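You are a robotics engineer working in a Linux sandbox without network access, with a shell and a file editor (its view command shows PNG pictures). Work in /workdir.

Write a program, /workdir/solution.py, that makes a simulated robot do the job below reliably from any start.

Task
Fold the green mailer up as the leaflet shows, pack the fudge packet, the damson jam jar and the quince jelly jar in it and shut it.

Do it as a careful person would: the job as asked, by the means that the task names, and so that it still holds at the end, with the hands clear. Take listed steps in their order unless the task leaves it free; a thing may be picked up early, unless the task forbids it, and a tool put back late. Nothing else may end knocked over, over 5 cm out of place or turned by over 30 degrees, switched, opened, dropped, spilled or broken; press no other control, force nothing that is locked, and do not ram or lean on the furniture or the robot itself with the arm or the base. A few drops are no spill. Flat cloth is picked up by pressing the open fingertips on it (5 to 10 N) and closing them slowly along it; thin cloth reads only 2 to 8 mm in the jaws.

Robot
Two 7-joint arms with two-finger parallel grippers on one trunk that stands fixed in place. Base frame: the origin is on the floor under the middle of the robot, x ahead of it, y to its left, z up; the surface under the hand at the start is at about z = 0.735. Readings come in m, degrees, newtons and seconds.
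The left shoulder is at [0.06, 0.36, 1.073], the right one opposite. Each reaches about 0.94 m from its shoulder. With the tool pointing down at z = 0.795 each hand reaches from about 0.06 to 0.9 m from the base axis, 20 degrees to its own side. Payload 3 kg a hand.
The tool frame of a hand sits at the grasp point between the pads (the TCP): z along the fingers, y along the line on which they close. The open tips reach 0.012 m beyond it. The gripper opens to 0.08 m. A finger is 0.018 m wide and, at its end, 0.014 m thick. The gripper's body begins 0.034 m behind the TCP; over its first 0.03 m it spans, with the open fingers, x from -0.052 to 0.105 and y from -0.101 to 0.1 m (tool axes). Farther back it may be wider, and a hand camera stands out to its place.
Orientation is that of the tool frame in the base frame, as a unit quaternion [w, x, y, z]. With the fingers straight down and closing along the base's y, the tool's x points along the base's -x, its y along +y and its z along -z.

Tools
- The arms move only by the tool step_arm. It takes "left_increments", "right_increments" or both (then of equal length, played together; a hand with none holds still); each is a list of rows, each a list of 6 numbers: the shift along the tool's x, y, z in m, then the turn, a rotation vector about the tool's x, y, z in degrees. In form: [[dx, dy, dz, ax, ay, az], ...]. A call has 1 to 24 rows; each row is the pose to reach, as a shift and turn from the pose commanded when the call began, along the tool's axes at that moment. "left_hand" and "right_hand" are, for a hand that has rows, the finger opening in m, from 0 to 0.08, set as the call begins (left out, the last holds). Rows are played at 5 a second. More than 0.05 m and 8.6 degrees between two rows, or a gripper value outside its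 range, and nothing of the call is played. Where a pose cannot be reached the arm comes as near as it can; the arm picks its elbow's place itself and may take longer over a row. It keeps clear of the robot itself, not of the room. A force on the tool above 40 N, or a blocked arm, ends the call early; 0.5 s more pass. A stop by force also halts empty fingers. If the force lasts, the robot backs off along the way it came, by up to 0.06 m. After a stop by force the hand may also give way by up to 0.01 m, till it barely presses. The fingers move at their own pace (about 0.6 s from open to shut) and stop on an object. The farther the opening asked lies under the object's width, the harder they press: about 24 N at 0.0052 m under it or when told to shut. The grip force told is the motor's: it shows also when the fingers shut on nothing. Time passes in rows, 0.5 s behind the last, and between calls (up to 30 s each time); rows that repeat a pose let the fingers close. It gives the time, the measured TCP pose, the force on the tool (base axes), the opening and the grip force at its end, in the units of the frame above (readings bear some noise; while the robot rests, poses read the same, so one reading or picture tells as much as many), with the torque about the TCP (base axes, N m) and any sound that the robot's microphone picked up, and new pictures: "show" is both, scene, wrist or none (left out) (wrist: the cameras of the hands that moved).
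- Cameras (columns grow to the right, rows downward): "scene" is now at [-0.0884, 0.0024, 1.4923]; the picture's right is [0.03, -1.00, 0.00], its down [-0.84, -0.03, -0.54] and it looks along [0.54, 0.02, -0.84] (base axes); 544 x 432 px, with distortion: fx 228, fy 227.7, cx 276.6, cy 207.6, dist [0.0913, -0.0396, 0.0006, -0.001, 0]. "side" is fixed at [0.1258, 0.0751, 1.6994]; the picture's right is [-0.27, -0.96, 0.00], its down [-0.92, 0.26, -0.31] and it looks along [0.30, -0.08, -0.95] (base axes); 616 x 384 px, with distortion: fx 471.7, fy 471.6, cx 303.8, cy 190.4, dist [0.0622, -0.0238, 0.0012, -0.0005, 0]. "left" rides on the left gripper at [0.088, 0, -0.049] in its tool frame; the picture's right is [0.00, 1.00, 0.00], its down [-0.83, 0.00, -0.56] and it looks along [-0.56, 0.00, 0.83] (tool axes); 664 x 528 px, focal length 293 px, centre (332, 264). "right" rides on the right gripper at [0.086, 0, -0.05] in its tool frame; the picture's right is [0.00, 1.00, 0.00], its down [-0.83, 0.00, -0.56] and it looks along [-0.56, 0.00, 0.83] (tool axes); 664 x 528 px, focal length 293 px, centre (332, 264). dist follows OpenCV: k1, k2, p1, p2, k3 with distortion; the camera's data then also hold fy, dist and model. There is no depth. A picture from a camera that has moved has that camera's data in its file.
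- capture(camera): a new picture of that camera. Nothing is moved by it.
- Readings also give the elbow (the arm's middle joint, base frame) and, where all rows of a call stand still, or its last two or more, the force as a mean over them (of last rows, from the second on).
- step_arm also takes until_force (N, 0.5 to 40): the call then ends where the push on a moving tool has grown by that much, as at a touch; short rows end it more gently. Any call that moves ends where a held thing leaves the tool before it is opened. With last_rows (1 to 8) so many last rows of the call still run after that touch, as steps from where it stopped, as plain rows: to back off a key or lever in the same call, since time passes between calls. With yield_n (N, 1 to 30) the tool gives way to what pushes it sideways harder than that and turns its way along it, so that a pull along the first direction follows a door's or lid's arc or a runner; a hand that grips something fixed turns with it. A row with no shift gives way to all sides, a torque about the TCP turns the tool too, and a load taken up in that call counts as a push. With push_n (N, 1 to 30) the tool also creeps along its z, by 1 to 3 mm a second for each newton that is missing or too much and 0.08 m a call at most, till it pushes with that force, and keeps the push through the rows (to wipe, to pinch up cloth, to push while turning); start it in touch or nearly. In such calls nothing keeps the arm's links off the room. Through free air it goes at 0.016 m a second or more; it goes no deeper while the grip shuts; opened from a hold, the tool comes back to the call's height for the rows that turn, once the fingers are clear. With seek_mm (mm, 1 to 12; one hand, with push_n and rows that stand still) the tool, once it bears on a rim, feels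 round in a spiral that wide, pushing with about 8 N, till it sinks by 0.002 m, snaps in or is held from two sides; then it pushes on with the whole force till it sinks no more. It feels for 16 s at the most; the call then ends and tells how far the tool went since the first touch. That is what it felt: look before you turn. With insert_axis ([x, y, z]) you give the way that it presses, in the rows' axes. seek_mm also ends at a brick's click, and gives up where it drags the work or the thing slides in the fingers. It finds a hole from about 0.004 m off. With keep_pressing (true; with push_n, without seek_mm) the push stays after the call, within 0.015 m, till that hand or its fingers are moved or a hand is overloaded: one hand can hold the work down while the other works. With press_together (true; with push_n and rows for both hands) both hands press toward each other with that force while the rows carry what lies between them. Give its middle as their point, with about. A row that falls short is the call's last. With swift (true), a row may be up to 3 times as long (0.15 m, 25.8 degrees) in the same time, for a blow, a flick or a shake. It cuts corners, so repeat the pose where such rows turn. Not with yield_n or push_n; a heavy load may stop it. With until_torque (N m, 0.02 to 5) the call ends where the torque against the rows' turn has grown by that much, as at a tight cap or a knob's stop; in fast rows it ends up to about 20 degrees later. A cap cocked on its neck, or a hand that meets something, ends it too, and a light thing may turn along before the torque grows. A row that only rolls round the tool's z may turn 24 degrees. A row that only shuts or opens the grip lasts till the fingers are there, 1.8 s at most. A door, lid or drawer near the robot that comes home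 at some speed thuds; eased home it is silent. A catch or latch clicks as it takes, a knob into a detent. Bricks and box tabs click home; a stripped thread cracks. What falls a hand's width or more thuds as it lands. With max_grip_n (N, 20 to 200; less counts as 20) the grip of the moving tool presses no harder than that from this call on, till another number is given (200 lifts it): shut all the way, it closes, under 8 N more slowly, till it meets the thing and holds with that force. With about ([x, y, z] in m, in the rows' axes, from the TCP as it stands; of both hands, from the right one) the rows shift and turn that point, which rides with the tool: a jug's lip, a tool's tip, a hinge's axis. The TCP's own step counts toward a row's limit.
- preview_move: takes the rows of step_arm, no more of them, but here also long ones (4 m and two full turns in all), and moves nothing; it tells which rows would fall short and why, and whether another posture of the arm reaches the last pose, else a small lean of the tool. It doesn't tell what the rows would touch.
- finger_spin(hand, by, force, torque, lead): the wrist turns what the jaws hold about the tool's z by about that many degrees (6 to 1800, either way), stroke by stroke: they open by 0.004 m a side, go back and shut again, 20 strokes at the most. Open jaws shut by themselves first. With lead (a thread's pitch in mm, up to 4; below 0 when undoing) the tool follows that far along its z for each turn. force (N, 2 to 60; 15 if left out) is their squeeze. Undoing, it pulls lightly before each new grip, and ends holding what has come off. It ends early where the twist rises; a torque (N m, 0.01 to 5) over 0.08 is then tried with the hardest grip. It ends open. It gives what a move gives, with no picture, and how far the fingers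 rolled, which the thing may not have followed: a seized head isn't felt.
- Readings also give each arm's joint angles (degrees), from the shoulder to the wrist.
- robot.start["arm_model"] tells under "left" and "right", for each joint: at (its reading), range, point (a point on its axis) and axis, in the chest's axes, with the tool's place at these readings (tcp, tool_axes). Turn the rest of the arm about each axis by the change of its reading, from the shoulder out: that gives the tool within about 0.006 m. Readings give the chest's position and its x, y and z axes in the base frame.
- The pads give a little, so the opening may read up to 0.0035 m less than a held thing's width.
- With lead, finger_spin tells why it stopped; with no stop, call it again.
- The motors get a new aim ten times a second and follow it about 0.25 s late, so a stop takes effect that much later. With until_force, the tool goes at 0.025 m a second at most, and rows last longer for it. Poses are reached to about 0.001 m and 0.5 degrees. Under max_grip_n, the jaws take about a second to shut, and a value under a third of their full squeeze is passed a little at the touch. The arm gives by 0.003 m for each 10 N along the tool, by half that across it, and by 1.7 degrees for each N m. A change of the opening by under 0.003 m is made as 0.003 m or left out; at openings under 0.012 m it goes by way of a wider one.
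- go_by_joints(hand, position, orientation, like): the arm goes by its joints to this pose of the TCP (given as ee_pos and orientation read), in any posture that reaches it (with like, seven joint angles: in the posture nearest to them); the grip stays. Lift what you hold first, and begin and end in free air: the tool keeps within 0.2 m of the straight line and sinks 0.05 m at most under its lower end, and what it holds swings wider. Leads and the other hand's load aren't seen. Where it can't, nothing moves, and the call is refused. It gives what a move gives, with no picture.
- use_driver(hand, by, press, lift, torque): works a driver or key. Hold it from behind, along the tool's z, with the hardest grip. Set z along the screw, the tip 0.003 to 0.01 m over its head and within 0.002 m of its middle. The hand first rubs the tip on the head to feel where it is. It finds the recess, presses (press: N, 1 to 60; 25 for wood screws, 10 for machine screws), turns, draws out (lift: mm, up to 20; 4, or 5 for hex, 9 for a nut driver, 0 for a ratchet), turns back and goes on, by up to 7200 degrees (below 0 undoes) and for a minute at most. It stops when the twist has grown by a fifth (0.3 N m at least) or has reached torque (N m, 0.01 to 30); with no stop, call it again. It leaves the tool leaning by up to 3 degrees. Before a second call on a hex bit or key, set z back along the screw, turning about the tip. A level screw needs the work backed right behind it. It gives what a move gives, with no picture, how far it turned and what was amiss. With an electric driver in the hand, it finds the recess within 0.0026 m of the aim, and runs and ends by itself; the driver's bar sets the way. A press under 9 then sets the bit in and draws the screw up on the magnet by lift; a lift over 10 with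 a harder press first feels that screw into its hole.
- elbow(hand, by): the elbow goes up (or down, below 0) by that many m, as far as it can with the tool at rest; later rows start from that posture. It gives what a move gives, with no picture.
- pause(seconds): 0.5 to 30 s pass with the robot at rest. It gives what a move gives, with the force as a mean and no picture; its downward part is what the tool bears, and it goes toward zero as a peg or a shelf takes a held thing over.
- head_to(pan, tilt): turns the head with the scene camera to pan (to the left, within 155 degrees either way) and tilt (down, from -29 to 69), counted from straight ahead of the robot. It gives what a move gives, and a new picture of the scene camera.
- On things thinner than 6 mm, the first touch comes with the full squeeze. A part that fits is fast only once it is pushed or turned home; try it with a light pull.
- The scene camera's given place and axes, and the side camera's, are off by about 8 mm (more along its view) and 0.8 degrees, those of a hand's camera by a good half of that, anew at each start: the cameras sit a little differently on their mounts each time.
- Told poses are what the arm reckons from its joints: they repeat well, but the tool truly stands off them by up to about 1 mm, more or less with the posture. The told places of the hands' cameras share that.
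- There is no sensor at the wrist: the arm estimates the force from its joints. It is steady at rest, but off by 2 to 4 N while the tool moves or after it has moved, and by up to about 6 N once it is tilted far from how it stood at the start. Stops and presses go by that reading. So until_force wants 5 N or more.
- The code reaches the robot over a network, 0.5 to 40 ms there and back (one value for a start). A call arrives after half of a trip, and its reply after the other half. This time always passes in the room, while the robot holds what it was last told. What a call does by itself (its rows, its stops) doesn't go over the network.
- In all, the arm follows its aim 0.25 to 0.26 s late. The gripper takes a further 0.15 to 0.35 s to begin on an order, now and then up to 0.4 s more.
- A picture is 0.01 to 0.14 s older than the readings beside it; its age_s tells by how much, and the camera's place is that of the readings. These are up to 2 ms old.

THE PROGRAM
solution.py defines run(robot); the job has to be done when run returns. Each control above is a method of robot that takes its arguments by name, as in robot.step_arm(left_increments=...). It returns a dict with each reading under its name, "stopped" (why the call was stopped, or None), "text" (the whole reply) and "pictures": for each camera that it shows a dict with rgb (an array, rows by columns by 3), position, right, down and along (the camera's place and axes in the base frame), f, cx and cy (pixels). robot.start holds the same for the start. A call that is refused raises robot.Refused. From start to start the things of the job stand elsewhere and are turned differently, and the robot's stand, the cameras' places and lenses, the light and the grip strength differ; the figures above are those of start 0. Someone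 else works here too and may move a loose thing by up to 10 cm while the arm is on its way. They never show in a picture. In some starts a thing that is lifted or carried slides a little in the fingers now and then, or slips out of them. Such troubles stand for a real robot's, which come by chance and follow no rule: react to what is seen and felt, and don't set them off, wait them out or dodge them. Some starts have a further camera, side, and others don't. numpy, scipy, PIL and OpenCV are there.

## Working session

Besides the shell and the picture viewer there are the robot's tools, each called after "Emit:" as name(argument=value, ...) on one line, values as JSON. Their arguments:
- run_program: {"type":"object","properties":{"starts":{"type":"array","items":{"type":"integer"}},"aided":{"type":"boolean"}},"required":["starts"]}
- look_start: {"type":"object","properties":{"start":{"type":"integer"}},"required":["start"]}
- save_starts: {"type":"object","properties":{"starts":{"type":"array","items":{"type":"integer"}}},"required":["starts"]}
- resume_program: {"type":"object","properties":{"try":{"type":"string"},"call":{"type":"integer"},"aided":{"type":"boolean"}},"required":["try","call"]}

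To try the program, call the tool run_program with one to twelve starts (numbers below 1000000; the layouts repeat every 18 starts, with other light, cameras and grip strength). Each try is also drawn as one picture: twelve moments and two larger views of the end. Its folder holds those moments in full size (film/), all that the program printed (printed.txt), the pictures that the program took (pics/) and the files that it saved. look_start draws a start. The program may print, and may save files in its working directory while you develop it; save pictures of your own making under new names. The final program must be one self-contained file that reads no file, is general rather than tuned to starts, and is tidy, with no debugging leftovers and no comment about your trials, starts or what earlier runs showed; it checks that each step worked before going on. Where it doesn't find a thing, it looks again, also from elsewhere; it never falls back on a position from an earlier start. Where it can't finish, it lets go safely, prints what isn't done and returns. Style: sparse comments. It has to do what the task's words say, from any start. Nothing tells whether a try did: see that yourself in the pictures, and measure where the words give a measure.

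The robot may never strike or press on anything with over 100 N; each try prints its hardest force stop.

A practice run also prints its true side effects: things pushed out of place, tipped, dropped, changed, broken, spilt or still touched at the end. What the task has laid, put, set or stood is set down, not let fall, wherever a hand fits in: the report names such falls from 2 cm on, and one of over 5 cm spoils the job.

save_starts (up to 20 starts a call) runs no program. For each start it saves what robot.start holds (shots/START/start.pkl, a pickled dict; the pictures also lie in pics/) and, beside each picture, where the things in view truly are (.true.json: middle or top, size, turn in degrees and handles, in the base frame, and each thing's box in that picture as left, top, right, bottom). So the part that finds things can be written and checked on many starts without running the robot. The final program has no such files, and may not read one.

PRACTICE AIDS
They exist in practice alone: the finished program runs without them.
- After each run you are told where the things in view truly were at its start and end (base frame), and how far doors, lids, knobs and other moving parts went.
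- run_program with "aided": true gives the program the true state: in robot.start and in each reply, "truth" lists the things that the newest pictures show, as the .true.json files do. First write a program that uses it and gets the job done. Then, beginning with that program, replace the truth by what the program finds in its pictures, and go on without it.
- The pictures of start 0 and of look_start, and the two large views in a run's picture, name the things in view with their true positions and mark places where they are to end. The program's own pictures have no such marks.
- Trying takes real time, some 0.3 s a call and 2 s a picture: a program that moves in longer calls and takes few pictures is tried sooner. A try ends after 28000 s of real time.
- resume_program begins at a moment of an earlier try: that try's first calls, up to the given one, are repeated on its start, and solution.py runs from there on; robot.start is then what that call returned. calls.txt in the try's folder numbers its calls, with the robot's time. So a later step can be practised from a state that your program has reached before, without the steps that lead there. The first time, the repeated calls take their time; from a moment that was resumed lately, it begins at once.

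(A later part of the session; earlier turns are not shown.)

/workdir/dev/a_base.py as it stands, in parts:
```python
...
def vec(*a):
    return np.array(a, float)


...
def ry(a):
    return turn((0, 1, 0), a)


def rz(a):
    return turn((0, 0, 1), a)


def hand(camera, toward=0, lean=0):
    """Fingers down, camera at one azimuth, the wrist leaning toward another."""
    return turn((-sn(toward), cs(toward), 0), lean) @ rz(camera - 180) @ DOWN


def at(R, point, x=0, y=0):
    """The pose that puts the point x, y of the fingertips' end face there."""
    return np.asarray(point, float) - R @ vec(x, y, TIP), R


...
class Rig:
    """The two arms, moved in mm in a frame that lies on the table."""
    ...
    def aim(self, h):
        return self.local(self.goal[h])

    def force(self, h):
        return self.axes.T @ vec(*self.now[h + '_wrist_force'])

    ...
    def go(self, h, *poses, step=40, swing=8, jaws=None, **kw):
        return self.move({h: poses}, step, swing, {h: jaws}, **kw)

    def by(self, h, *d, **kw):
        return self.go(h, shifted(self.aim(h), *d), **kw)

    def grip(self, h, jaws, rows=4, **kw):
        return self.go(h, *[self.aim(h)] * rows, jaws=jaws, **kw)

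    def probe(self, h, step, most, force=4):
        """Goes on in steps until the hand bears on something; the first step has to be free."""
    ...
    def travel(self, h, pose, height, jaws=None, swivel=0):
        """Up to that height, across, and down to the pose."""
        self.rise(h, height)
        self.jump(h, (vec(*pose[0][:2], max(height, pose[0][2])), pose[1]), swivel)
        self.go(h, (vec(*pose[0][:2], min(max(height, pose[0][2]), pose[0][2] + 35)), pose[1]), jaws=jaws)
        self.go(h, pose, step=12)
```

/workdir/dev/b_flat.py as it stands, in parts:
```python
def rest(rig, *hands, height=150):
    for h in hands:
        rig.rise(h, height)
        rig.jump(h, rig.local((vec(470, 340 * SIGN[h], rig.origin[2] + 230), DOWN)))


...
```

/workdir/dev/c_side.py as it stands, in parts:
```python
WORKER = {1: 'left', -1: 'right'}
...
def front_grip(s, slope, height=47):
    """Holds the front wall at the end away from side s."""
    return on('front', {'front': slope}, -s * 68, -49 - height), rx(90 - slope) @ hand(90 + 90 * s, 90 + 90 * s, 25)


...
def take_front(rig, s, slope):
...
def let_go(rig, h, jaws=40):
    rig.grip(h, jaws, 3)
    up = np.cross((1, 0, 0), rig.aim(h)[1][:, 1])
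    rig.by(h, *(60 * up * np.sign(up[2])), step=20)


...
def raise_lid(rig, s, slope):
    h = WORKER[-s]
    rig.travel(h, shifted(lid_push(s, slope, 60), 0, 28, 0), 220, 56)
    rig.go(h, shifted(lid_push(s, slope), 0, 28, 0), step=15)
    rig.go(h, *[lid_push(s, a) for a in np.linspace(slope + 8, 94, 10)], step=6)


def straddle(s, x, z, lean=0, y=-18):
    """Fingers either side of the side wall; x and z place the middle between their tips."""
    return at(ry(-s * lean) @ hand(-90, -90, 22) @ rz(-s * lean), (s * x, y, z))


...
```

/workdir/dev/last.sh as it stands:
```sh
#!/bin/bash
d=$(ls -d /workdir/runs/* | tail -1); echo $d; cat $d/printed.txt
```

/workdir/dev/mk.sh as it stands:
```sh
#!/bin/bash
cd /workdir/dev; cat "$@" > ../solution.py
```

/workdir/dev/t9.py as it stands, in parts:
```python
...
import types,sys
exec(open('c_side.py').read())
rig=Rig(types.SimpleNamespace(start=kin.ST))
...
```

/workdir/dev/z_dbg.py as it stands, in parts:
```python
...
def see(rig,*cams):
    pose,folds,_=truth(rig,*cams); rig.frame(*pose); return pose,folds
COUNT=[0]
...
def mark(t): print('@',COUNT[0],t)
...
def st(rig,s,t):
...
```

```bash
cd /workdir/dev; ./last.sh
```

```text
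/workdir/runs/097_start4
hooked f87 b88 l0 o90.4 t99.3 tab=43.67,13.6 g=0.2 op64.0 [ 87. -22.  48.] [-2.  1.  3.] [-0.27 -0.09  0.19] box0,2,-0.4 T6 
@ 377 hooked
26 f87 b88 l0 o89.1 t97.7 tab=63.65,3.5 g=2.5 op26.6 [ 86. -22.  48.] [-5.  1.  1.] [-0.22 -0.2   0.12] box2,2,-0.6 T6 
19 f87 b88 l-0 o88.9 t83.7 tab=66.85,4.2 g=1.2 op19.2 [ 87. -22.  47.] [-1.  0.  1.] [-0.21 -0.13  0.03] box3,1,0.4 T0 
  MSG stopped in row 3 (left hand): the held thing left the tool; the commanded pose is now the measured one
  l p=[ 88 -22 48] F=[-1 1 2] o=14 q=[  5  34  24 120  -3  48 -148]
  r p=[-337  10 230] F=[ 2 -1 2] o=26 q=[ 3 -14  0 152  0 42  2]
13 f87 b88 l-0 o89.9 t73.7 tab=75.32,3.2 g=5.0 op13.8 [ 88. -22.  48.] [-1.  1.  2.] [-0.15  0.08  0.08] box2,1,0.2 T0 stopped in row 3 (left hand): the held thing left the tool; the commanded pose is now the measured one
  MSG stopped in row 2 (left hand): the held thing left the tool; the commanded pose is now the measured one
  l p=[ 88 -23 47] F=[-1 0 1] o=14 q=[  5  34  24 120  -3  48 -148]
  r p=[-337  10 230] F=[ 1 -2 2] o=26 q=[ 3 -14  0 152  0 42  2]
down f87 b88 l-0 o89.6 t73.7 tab=75.77,3.2 g=4.5 op13.6 [ 88. -23.  47.] [-1.  0.  1.] [-0.21  0.03  0.03] box2,1,0.2 T0 stopped in row 2 (left hand): the held thing left the tool; the commanded pose is now the measured one
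  MSG stopped in row 4 (left hand): the held thing left the tool; the commanded pose is now the measured one
  l p=[ 88 -23 47] F=[-1 0 1] o=12 q=[  5  34  24 120  -3  48 -148]
  r p=[-337  10 230] F=[ 1 -2 2] o=26 q=[ 3 -14  0 152  0 42  2]
9 f87 b88 l-0 o89.7 t70.3 tab=81.56,3.0 g=2.4 op11.6 [ 88. -23.  47.] [-1.  0.  1.] [-0.18 -0.18  0.14] box1,1,0.4 T0 stopped in row 4 (left hand): the held thing left the tool; the commanded pose is now the measured one
@ 401 clamped
32 f87 b88 l-0 o90.2 t71.1 tab=84.52,2.8 g=35.9 op9.2 [ 87. -23.  44.] [ 3.  9. 30.] [-0.64 -0.31  0.24] box-0,0,0.5 T0 
open f87 b88 l-0 o89.8 t69.7 tab=83.03,3.0 g=0.1 op18.1 [ 87. -23.  44.] [-0.  1.  2.] [-0.28 -0.03  0.15] box-0,-0,0.5 T0 
again f87 b88 l-0 o90.2 t70.3 tab=82.88,2.9 g=0.0 op18.1 [ 86. -28.  39.] [ 1.  1. 32.] [-0.77  0.23  0.29] box-1,-3,0.3 T3 
further back f87 b88 l-0 o90.0 t70.7 tab=82.54,2.9 g=0.0 op18.1 [ 85. -10.  39.] [ 2. -1. 34.] [-0.63 -0.21  0.01] box-2,15,0.4 T0 
@ 428 seated
```

```bash
cd /workdir/dev; python3 - <<'EOF'
t=open('c_side.py').read()
i=t.index("def straddle")
t=t[:i]+'''def straddle(s, x, z, lean=0, yaw=0):
    """Fingers either side of the side wall; x and z place the middle between their tips."""
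    p, R = at(hand(-90, -90, 22), (s * x, -4, z))
    palm, Q = p + R @ vec(15, 0, -35), rz(s * yaw) @ ry(-s * lean)
    return palm + Q @ (p - palm), Q @ R


def hook(rig, s, last):
    """The inner finger draws the inner wall over the ears and down."""
    h = WORKER[s]
    rig.travel(h, straddle(s, 212, 107), 200, 64, 25)
    rig.go(h, *[straddle(s, x, z) for x, z in ((129, 107), (112, 101), (102, 88), (98, 73), (94, 58), (88, 50))],
           last, step=10)


def bear(rig, h, force, way=(0, 0, -1), most=3):
    """Sets the push of a hand along one way; true if a click was heard."""
    for _ in range(12):
        miss = force + rig.force(h) @ way
        if abs(miss) < 1.5:
            break
        rig.by(h, *np.multiply(way, np.clip(miss / 3.3, -4, most)), step=1)
        if 'click' in rig.heard:
            return True
    return False


def seat_tab(rig, s):
    """One finger sweeps the tab over its slot, and the palm presses it home."""
    h, out = WORKER[s], (s, 0, 0)
    bear(rig, h, 10); st(rig,s,'10')
    bear(rig, h, 16, out, 2); st(rig,s,'out')
    bear(rig, h, 7); st(rig,s,'7')
    bear(rig, h, 16, out, 2); st(rig,s,'out')
    bear(rig, h, 14); st(rig,s,'14')
    bear(rig, h, 4, out); st(rig,s,'back')
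    r=bear(rig, h, 32); st(rig,s,'32')
    return r
'''
open('c_side.py','w').write(t)
EOF
cat > m7.py <<'EOF'
def run(robot):
    rig=Rig(robot); COUNT[0]=203; s=-1; A,B=WORKER[s],WORKER[-s]; _,f=see(rig,"left","scene")
    S=lambda t: st(rig,s,t)
    rig.go(B,front_grip(s,90),step=3)
    hook(rig,s,straddle(s,87.5,41,5.5,12)); rig.probe(A,(0,0,-2),12,12); print(); S('palm'); mark('palm')
    rig.grip(B,20); let_go(rig,B,26); f=S('free'); mark('free')
    rest(rig,B)
    raise_lid(rig,s,f['back']); S('lid'); mark('lid')
    rig.grip(A,26)
    z=41+rig.aim(A)[0][2]-straddle(s,87.5,41,5.5,12)[0][2]; print('z',z)
    for lean,yaw,dz in((3.5,12,-2),(1.5,12,-4),(0,12,-5),(0,0,-5)):
        rig.go(A,straddle(s,87.5,z+dz,lean,yaw),step=1,swing=1); S(f'{lean},{yaw}')
    rig.by(B,0,25,0,step=5); rig.by(B,60,30,60); rest(rig,B); f=S('P'); mark('P')
    take_front(rig,s,f['front']); rig.go(B,front_grip(s,89),step=3); S('anchored'); mark('anchored')
    seat_tab(rig,s); mark('seated')
EOF
./mk.sh a_base.py z_dbg.py b_flat.py c_side.py m7.py
```

```text
(no output)
```

Emit:
resume_program(try="066_start4", call=203, aided=true)

```text
start 4: the program ran to its end; ended at 456 s after 118 calls; force stops 0; side effects: treat fudge broken; treat box front is still touched; treat box left inner is still touched; treat box right front ear is still touched; treat box left roll is still touched; picture: runs/098_start4/film.png
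truly, at the start (base frame, m): green mailer middle [0.458, 0.042, 0.736], turned 40.0 degrees; fudge packet middle [0.344, -0.242, 0.744], turned 117.0 degrees; green mailer inside top [0.455, 0.046, 0.738], turned 40.0 degrees; damson jam jar middle [0.414, 0.286, 0.755], turned -87.0 degrees; quince jelly jar middle [0.563, 0.285, 0.755], turned -8.0 degrees; green mailer left front ear middle [0.424, -0.088, 0.736], turned to -0.0 degrees (shut 90.0, open 0.0); green mailer left outer wall middle [0.363, -0.036, 0.736], turned to -0.0 degrees (shut 90.0, open 0.0); green mailer left wall top middle [0.336, -0.058, 0.736], turned to -0.0 degrees (shut 90.0, open 0.0); green mailer left inner wall middle [0.31, -0.079, 0.736], turned to -0.0 degrees (shut 90.0, open 0.0); green mailer front wall middle [0.509, -0.019, 0.736], turned to 0.0 degrees (shut 90.0, open 0.0); green mailer right inner wall middle [0.605, 0.164, 0.736], turned to -0.0 degrees (shut 90.0, open 0.0); green mailer left back ear middle [0.324, 0.034, 0.736], turned to 0.0 degrees (shut 90.0, open 0.0); green mailer right wall top middle [0.579, 0.143, 0.736], turned to -0.0 degrees (shut 90.0, open 0.0); green mailer right lid wing middle [0.435, 0.23, 0.736], turned to 0.0 degrees (shut 90.0, open 0.0); green mailer right back ear middle [0.491, 0.173, 0.736], turned to 0.0 degrees (shut 90.0, open 0.0); green mailer back wall middle [0.406, 0.105, 0.736], turned to -0.0 degrees (shut 90.0, open 0.0)
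truly, at the end (base frame, m): green mailer middle [0.467, -0.005, 0.737], turned 92.0 degrees; fudge packet middle [0.42, -0.44, 0.744], turned -180.0 degrees; green mailer inside top [0.463, -0.005, 0.738], turned 92.0 degrees; damson jam jar middle [0.381, 0.47, 0.755], turned -87.0 degrees; quince jelly jar middle [0.5, 0.47, 0.755], turned -8.0 degrees; green mailer left outer wall middle [0.47, -0.096, 0.768], turned to 89.6 degrees (shut 90.0, open 0.0); green mailer left inner wall middle [0.469, -0.087, 0.772], turned to 105.8 degrees (shut 90.0, open 0.0); green mailer left front ear middle [0.498, -0.092, 0.767], turned to 89.4 degrees (shut 90.0, open 0.0); green mailer left wall top middle [0.47, -0.093, 0.801], turned to 68.1 degrees (shut 90.0, open 0.0); green mailer right front ear middle [0.493, 0.086, 0.767], turned to 83.5 degrees (shut 90.0, open 0.0); green mailer left back ear middle [0.435, -0.093, 0.771], turned to 89.6 degrees (shut 90.0, open 0.0); green mailer right outer wall middle [0.464, 0.109, 0.759], turned to 44.0 degrees (shut 90.0, open 0.0); green mailer front wall middle [0.517, -0.004, 0.768], turned to 88.4 degrees (shut 90.0, open 0.0); green mailer right wall top middle [0.463, 0.134, 0.783], turned to 0.3 degrees (shut 90.0, open 0.0); green mailer right back ear middle [0.429, 0.087, 0.77], turned to 75.7 degrees (shut 90.0, open 0.0); green mailer left lid wing middle [0.405, -0.109, 0.845], turned to 0.0 degrees (shut 90.0, open 0.0)
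truly, parts that move: green mailer left front ear turns from 90 (shut) to 0 (open) degrees: -0 at the start, -0 to 156.1 on the way, 89.4 at the end; green mailer left outer wall turns from 90 (shut) to 0 (open) degrees: -0 at the start, -0.3 to 112.2 on the way, 89.6 at the end; green mailer left wall top turns from 90 (shut) to 0 (open) degrees: -0 at the start, -0.1 to 69.3 on the way, 68.1 at the end; green mailer left inner wall turns from 90 (shut) to 0 (open) degrees: -0 at the start, -0 to 110.9 on the way, 105.8 at the end; green mailer front wall turns from 90 (shut) to 0 (open) degrees: 0 at the start, -14.4 to 104.9 on the way, 88.4 at the end; green mailer right inner wall turns from 90 (shut) to 0 (open) degrees: -0 at the start, -0 to 7.4 on the way, 1.1 at the end; green mailer left back ear turns from 90 (shut) to 0 (open) degrees: 0 at the start, 0 to 135.8 on the way, 89.6 at the end; green mailer right wall top turns from 90 (shut) to 0 (open) degrees: -0 at the start, -0.1 to 8.2 on the way, 0.3 at the end
   probe -0.1   probe -0.5   probe -0.9   probe 1.0   probe 4.0   probe 7.5   probe 11.5   probe 16.9
palm f89 b52 lnan o86.9 t63.3 tab=49.19,17.3 g=0.8 op63.6 [-83. -11.  42.] [-0.  4. 20.] [-0.63 -0.55  0.26] box-0,0,0.3 T0 
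@ 223 palm
free f88 b51 lnan o86.8 t63.4 tab=49.12,17.4 g=0.6 op63.6 [-83. -11.  42.] [ 1.  2. 19.] [-0.62 -0.51 -0.06] box-0,0,0.4 T0 
@ 229 free
lid f91 b74 lnan o87.8 t64.8 tab=49.67,15.9 g=0.2 op63.7 [-83. -15.  42.] [ 2. -6. 19.] [-0.4  -0.32 -0.1 ] box1,-5,-1.4 T3 
@ 240 lid
z 22.999999999999986
3.5,12 f76 b74 l24 o89.1 t65.1 tab=67.03,6.4 g=1.2 op26.0 [-82. -13.  42.] [ 2. -1. 24.] [-0.36  0.22 -0.07] box3,-8,-4.4 T2 
1.5,12 f76 b74 l22 o89.0 t66.1 tab=65.72,6.7 g=0.7 op26.0 [-80. -13.  42.] [ 0. -1. 26.] [-0.38  0.07 -0.06] box3,-10,-5.6 T1 
0,12 f76 b76 l21 o89.0 t67.3 tab=64.18,7.1 g=0.8 op25.9 [-80. -13.  41.] [-2.  2. 30.] [-0.43 -0.   -0.2 ] box4,-10,-5.7 T1 
0,0 f76 b76 l20 o89.1 t67.4 tab=68.96,5.5 g=2.2 op26.4 [-85. -13.  41.] [ 5.  0. 28.] [-0.63  0.16 -0.15] box3,-10,-5.4 T1 
P f76 b75 l12 o89.1 t67.3 tab=68.96,5.5 g=2.0 op26.2 [-85. -13.  41.] [ 1.  4. 30.] [-0.62  0.17 -0.02] box3,-10,-5.5 T0 
@ 263 P
anchored f88 b74 l12 o89.7 t69.2 tab=65.30,6.1 g=0.7 op26.0 [-85. -13.  41.] [ 1.  3. 29.] [-0.41  0.28  0.17] box-2,-1,0.4 T0 
@ 273 anchored
10 f88 b76 l12 o89.0 t68.6 tab=66.02,6.3 g=0.9 op26.0 [-87. -12.  41.] [ 1. -3. 10.] [0.11 0.14 0.06] box-2,-1,0.2 T0 
out f88 b76 l12 o89.5 t64.3 tab=76.40,4.2 g=3.0 op26.6 [-98. -10.  42.] [15. -1.  9.] [-0.    0.37  0.37] box-6,0,0.1 T0 
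7 f88 b76 l12 o89.6 t63.8 tab=77.20,4.2 g=3.0 op26.6 [-98. -10.  42.] [13. -2.  7.] [0.01 0.35 0.32] box-6,0,0.1 T0 
out f88 b76 l12 o89.7 t63.6 tab=78.31,4.0 g=3.4 op26.7 [-100.  -10.   42.] [15. -2.  8.] [0.06 0.38 0.3 ] box-6,0,0.2 T0 
14 f88 b76 l12 o89.7 t63.4 tab=78.43,4.0 g=2.1 op26.5 [-100.  -10.   42.] [13. -0. 13.] [0.03 0.33 0.32] box-6,0,0.2 T0 
back f88 b76 l12 o89.7 t63.8 tab=78.30,4.0 g=2.7 op26.3 [-98. -11.  42.] [ 4. -2. 14.] [0.14 0.11 0.14] box-5,0,0.2 T0 
32 f88 b78 l12 o89.6 t68.1 tab=77.76,3.6 g=1.6 op26.2 [-98. -11.  41.] [ 2.  5. 31.] [-0.48 -0.09  0.07] box-5,0,0.5 T0 
@ 321 seated
```

```bash
cd /workdir/dev; ./last.sh | head -14
```

```text
/workdir/runs/098_start4
   probe -0.1   probe -0.5   probe -0.9   probe 1.0   probe 4.0   probe 7.5   probe 11.5   probe 16.9
palm f89 b52 lnan o86.9 t63.3 tab=49.19,17.3 g=0.8 op63.6 [-83. -11.  42.] [-0.  4. 20.] [-0.63 -0.55  0.26] box-0,0,0.3 T0 
@ 223 palm
free f88 b51 lnan o86.8 t63.4 tab=49.12,17.4 g=0.6 op63.6 [-83. -11.  42.] [ 1.  2. 19.] [-0.62 -0.51 -0.06] box-0,0,0.4 T0 
@ 229 free
lid f91 b74 lnan o87.8 t64.8 tab=49.67,15.9 g=0.2 op63.7 [-83. -15.  42.] [ 2. -6. 19.] [-0.4  -0.32 -0.1 ] box1,-5,-1.4 T3 
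@ 240 lid
z 22.999999999999986
3.5,12 f76 b74 l24 o89.1 t65.1 tab=67.03,6.4 g=1.2 op26.0 [-82. -13.  42.] [ 2. -1. 24.] [-0.36  0.22 -0.07] box3,-8,-4.4 T2 
1.5,12 f76 b74 l22 o89.0 t66.1 tab=65.72,6.7 g=0.7 op26.0 [-80. -13.  42.] [ 0. -1. 26.] [-0.38  0.07 -0.06] box3,-10,-5.6 T1 
0,12 f76 b76 l21 o89.0 t67.3 tab=64.18,7.1 g=0.8 op25.9 [-80. -13.  41.] [-2.  2. 30.] [-0.43 -0.   -0.2 ] box4,-10,-5.7 T1 
0,0 f76 b76 l20 o89.1 t67.4 tab=68.96,5.5 g=2.2 op26.4 [-85. -13.  41.] [ 5.  0. 28.] [-0.63  0.16 -0.15] box3,-10,-5.4 T1 
P f76 b75 l12 o89.1 t67.3 tab=68.96,5.5 g=2.0 op26.2 [-85. -13.  41.] [ 1.  4. 30.] [-0.62  0.17 -0.02] box3,-10,-5.5 T0 
```

```bash
cd /workdir/dev; ls; wc -l a_base.py z_dbg.py b_flat.py c_side.py m*.py geo.py; cat a_base.py
```

```text
a_base.py
b_flat.py
c_side.py
e1.py
e10.py
e11.py
e12.py
e2.py
e3.py
e4.py
e5.py
e6.py
e7.py
e8.py
e9.py
geo.py
kin.py
last.sh
lay.py
lib0.py
lib1.py
m1.py
m2.py
m3.py
m4.py
m5.py
m6.py
m7.py
mk.sh
rect.py
t1.py
t2.py
t3.py
t4.py
t5.py
t6.py
t7.py
t8.py
t9.py
top.py
z_dbg.py
  262 a_base.py
   59 z_dbg.py
  105 b_flat.py
  130 c_side.py
   11 m1.py
   22 m2.py
   28 m3.py
    9 m4.py
   12 m5.py
   14 m6.py
   15 m7.py
  146 geo.py
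  813 total
import numpy as np
import cv2
from scipy.optimize import least_squares
from scipy.spatial.transform import Rotation

TIP = 12.3
DOWN = np.diag([-1.0, 1.0, -1.0])
HANDS = ('left', 'right')
SIGN = {'left': 1, 'right': -1}
# Corners of the gripper's body, plug and camera in the tool frame.
BULK = np.array([(x, s * y, z) for s in (-1, 1) for x, y, z in (
    (-20, 100, -34), (20, 100, -34), (-32, 100, -92), (32, 100, -92), (-52, 17, -40), (72, 16, -36), (108, 16, -36))])


class Trouble(Exception):
    """A step did not come out as planned."""


def vec(*a):
    return np.array(a, float)


def cs(a):
    return np.cos(np.radians(a))


def sn(a):
    return np.sin(np.radians(a))


def wrap(a, period=360):
    return (a + period / 2) % period - period / 2


def turn(axis, a):
    x, y, z = axis
    k = np.array([[0, -z, y], [z, 0, -x], [-y, x, 0.0]])
    return np.eye(3) + sn(a) * k + (1 - cs(a)) * k @ k


def rx(a):
    return turn((1, 0, 0), a)


def ry(a):
    return turn((0, 1, 0), a)


def rz(a):
    return turn((0, 0, 1), a)


def hand(camera, toward=0, lean=0):
    """Fingers down, camera at one azimuth, the wrist leaning toward another."""
    return turn((-sn(toward), cs(toward), 0), lean) @ rz(camera - 180) @ DOWN


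def at(R, point, x=0, y=0):
    """The pose that puts the point x, y of the fingertips' end face there."""
    return np.asarray(point, float) - R @ vec(x, y, TIP), R


def shifted(pose, *d):
    return pose[0] + vec(*d), pose[1]


# The mailer's own frame, in mm: x along the base, y toward the lid.
HINGES = {'front': ('base', (0, -49), (-1, 0)), 'back': ('base', (0, 49), (1, 0)),
          'lid': ('back', (0, 112), (1, 0)), 'flap': ('lid', (0, 206.6), (1, 0))}
for _end, _s in (('L', -1), ('R', 1)):
    for _name, _parent, _x in (('fear', 'front', 87.4), ('bear', 'back', 87.4), ('out', 'base', 90.8),
                               ('top', 'out' + _end, 153.8), ('in', 'top' + _end, 160.6), ('wing', 'lid', 79.6)):
        HINGES[_name + _end] = (_parent, (_s * _x, 0), (0, -_s))


def panel(name, folds):
    if name == 'base':
        return np.eye(3), vec(0, 0, 1.5)
    parent, point, axis = HINGES[name]
    R, t = panel(parent, folds)
    Q, point = turn((*axis, 0), folds.get(name, 0)), vec(*point, 0)
    return R @ Q, t + R @ (point - Q @ point)


def on(name, folds, x, y, z=0):
    """Where a point of the flat blank is once the card is folded."""
    R, t = panel(name, folds)
    return R @ vec(x, y, z) + t


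def against(R, name, folds, x, y, face=-1, gap=0):
    """The pose in which the shut fingertips touch a panel's outer (-1) or inner face."""
    normal = panel(name, folds)[0][:, 2] * face
    off = 1.5 + gap + 9 * abs(normal @ R[:, 0]) + 14 * abs(normal @ R[:, 1])
    return at(R, on(name, folds, x, y) + normal * off)


class Rig:
    """The two arms, moved in mm in a frame that lies on the table."""

    def __init__(self, robot):
        self.robot, self.now = robot, robot.start
        self.origin, self.axes = vec(0, 0, 735), np.eye(3)
        self.goal = {h: self.measured(h) for h in HANDS}
        self.heard = ''

    def call(self, name, **kw):
        reply = getattr(self.robot, name)(**kw)
        if 'left_ee_pos' in reply:
            self.now = reply
        return reply

    def frame(self, x=0, y=0, yaw=0):
        self.origin, self.axes = vec(x, y, self.origin[2]), rz(yaw)

    def measured(self, h):
        w, x, y, z = self.now[h + '_orientation']
        return 1000 * vec(*self.now[h + '_ee_pos']), Rotation.from_quat([x, y, z, w]).as_matrix()

    def local(self, pose):
        return self.axes.T @ (pose[0] - self.origin), self.axes.T @ pose[1]

    def world(self, pose):
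        return self.origin + self.axes @ pose[0], self.axes @ pose[1]

    def pose(self, h):
        return self.local(self.measured(h))

    def aim(self, h):
        return self.local(self.goal[h])

    def force(self, h):
        return self.axes.T @ vec(*self.now[h + '_wrist_force'])

    def opening(self, h):
        return 1000 * self.now[h + '_opening']

    def rows(self, paths, step, swing):
        """Cuts paths with equally many poses into rows that are played together."""
        rows, last = {h: [] for h in paths}, dict(self.goal)
        for poses in zip(*paths.values()):
            ends = {h: self.world(p) for h, p in zip(paths, poses)}
            spin = {h: Rotation.from_matrix(last[h][1].T @ R).as_rotvec() for h, (_, R) in ends.items()}
            n = max(max(np.linalg.norm(ends[h][0] - last[h][0]) / step, np.degrees(np.linalg.norm(spin[h])) / swing)
                    for h in ends)
            n = max(1, int(np.ceil(n - 1e-6)))
            for h, (p, _) in ends.items():
                p0, R0 = last[h]
                rows[h] += [(p0 + (p - p0) * i / n, R0 @ Rotation.from_rotvec(spin[h] * i / n).as_matrix())
                            for i in range(1, n + 1)]
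            last.update(ends)
        return rows

    def move(self, paths, step=40, swing=8, jaws=None, strict=True, **kw):
        """Follows the paths; returns why it was stopped, if it was."""
        rows = self.rows(paths, step, swing)
        self.heard = ''
        if min((BULK @ R[2]).min() + p[2] for h in rows for p, R in rows[h]) < self.origin[2] - 1:
            raise Trouble('the hand would meet the table')
        for first in range(0, len(rows[next(iter(paths))]), 24):
            args = dict(kw)
            for h in paths:
                p0, R0 = self.goal[h]
                args[h + '_increments'] = [
                    [*map(float, R0.T @ (p - p0) / 1000), *map(float, Rotation.from_matrix(R0.T @ R).as_rotvec(degrees=True))]
                    for p, R in rows[h][first:first + 24]]
                if first == 0 and jaws and jaws.get(h) is not None:
                    args[h + '_hand'] = jaws[h] / 1000
            reply = self.call('step_arm', **args)
            self.heard += reply['text']
            for h in paths:
                self.goal[h] = rows[h][first:first + 24][-1]
            short = 'as far as the arm can' in reply['text']
            if short or reply['stopped']:
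                trace(self, reply)
                wanted, self.goal = self.goal, {h: self.measured(h) for h in HANDS}
                if short and strict:
                    raise Trouble('a pose is out of reach')
                if reply['stopped'] and 'as was asked' not in reply['stopped'] and 'left the tool' not in reply['stopped']:
                    raise Trouble('the arm met something')
                # A stop also relaxes the idle hand, which has to bear down again.
                for h in set(HANDS) - set(paths):
                    if np.linalg.norm(wanted[h][0] - self.goal[h][0]) > 1.5:
                        self.go(h, self.local(wanted[h]), step=3)
                return reply['stopped'] or 'short'
        return None

    def go(self, h, *poses, step=40, swing=8, jaws=None, **kw):
        return self.move({h: poses}, step, swing, {h: jaws}, **kw)

    def by(self, h, *d, **kw):
        return self.go(h, shifted(self.aim(h), *d), **kw)

    def grip(self, h, jaws, rows=4, **kw):
        return self.go(h, *[self.aim(h)] * rows, jaws=jaws, **kw)

    def probe(self, h, step, most, force=4):
        """Goes on in steps until the hand bears on something; the first step has to be free."""
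        way = vec(*step) / np.linalg.norm(step)
        self.by(h, *step)
        free = self.force(h)
        for _ in range(most):
            self.by(h, *step)
            print('   probe',round((free - self.force(h)) @ way,1),end='')
            if (free - self.force(h)) @ way > force:
                return self.pose(h)[0]
        raise Trouble('nothing was felt where it should be')

    def posture(self, h, pose, swivel=0):
        """Joint angles for a pose in the base frame, with the elbow up and the wrist clear of its stops."""
        model = {k: np.array(v, float) for k, v in self.robot.start['arm_model'][h].items()}
        low, high = model['range'].T
        chest, axes = 1000 * vec(*self.robot.start['chest position']), np.array(self.robot.start['chest axes']).T
        goal, facing = axes.T @ (pose[0] - chest), axes.T @ pose[1]
        found = []
        for q5, q7 in ((0, -30), (70, -130), (-70, 60), (70, 20), (-70, -100), (130, -140), (-130, -20)):
            q = vec(0, 25, swivel, 130, q5, 40, q7)
            for _ in range(40):
                R, t, points, spins = np.eye(3), np.zeros(3), [], []
                for point, axis, a in zip(1000 * model['point'], model['axis'], q - model['at']):
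                    points.append(R @ point + t)
                    spins.append(R @ axis / np.linalg.norm(axis))
                    Q = turn(spins[-1], a)
                    R, t = Q @ R, Q @ (t - points[-1]) + points[-1]
                tcp = R @ (1000 * model['tcp']) + t
                miss = np.r_[goal - tcp, 300 * Rotation.from_matrix(facing @ model['tool_axes'] @ R.T).as_rotvec()]
                if np.linalg.norm(miss) < 1:
                    cramp = np.maximum(0, 40 - np.minimum(q - low, high - q)).sum()
                    found.append((abs(q[4]) + 3 * cramp + 5 * max(0, 10 - q[5]), list(q)))
                    break
                J = np.vstack([np.cross(spins, tcp - np.array(points)).T, 300 * np.array(spins).T])
                J[:, 2] = 0
                d = np.degrees(J.T @ np.linalg.solve(J @ J.T + 100 * np.eye(6), miss))
                q = np.clip(q + d * min(1, 20 / np.abs(d).max()), low + 3, high - 3)
        return [*map(float, min(found)[1])] if found else None

    def jump(self, h, pose, swivel=0):
        """A long way through free air, gone by the joints so that the elbow does not wander."""
        p, R = self.world(pose)
        x, y, z, w = map(float, Rotation.from_matrix(R).as_quat())
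        like = self.posture(h, (p, R), swivel) or self.now[h + '_joint angles']
        try:
            reply = self.call('go_by_joints', hand=h, position=[*map(float, p / 1000)], orientation=[w, x, y, z], like=like)
        except self.robot.Refused as why:
            print('  REFUSED',why)
            return self.go(h, pose)
        self.goal[h] = self.measured(h)
        if reply['stopped']:
            trace(self, reply)
            raise Trouble('the arm met something')

    def rise(self, h, height):
        p, R = self.aim(h)
        if p[2] < height - 1:
            self.go(h, (vec(*p[:2], height), R))

    def travel(self, h, pose, height, jaws=None, swivel=0):
        """Up to that height, across, and down to the pose."""
        self.rise(h, height)
        self.jump(h, (vec(*pose[0][:2], max(height, pose[0][2])), pose[1]), swivel)
        self.go(h, (vec(*pose[0][:2], min(max(height, pose[0][2]), pose[0][2] + 35)), pose[1]), jaws=jaws)
        self.go(h, pose, step=12)
```

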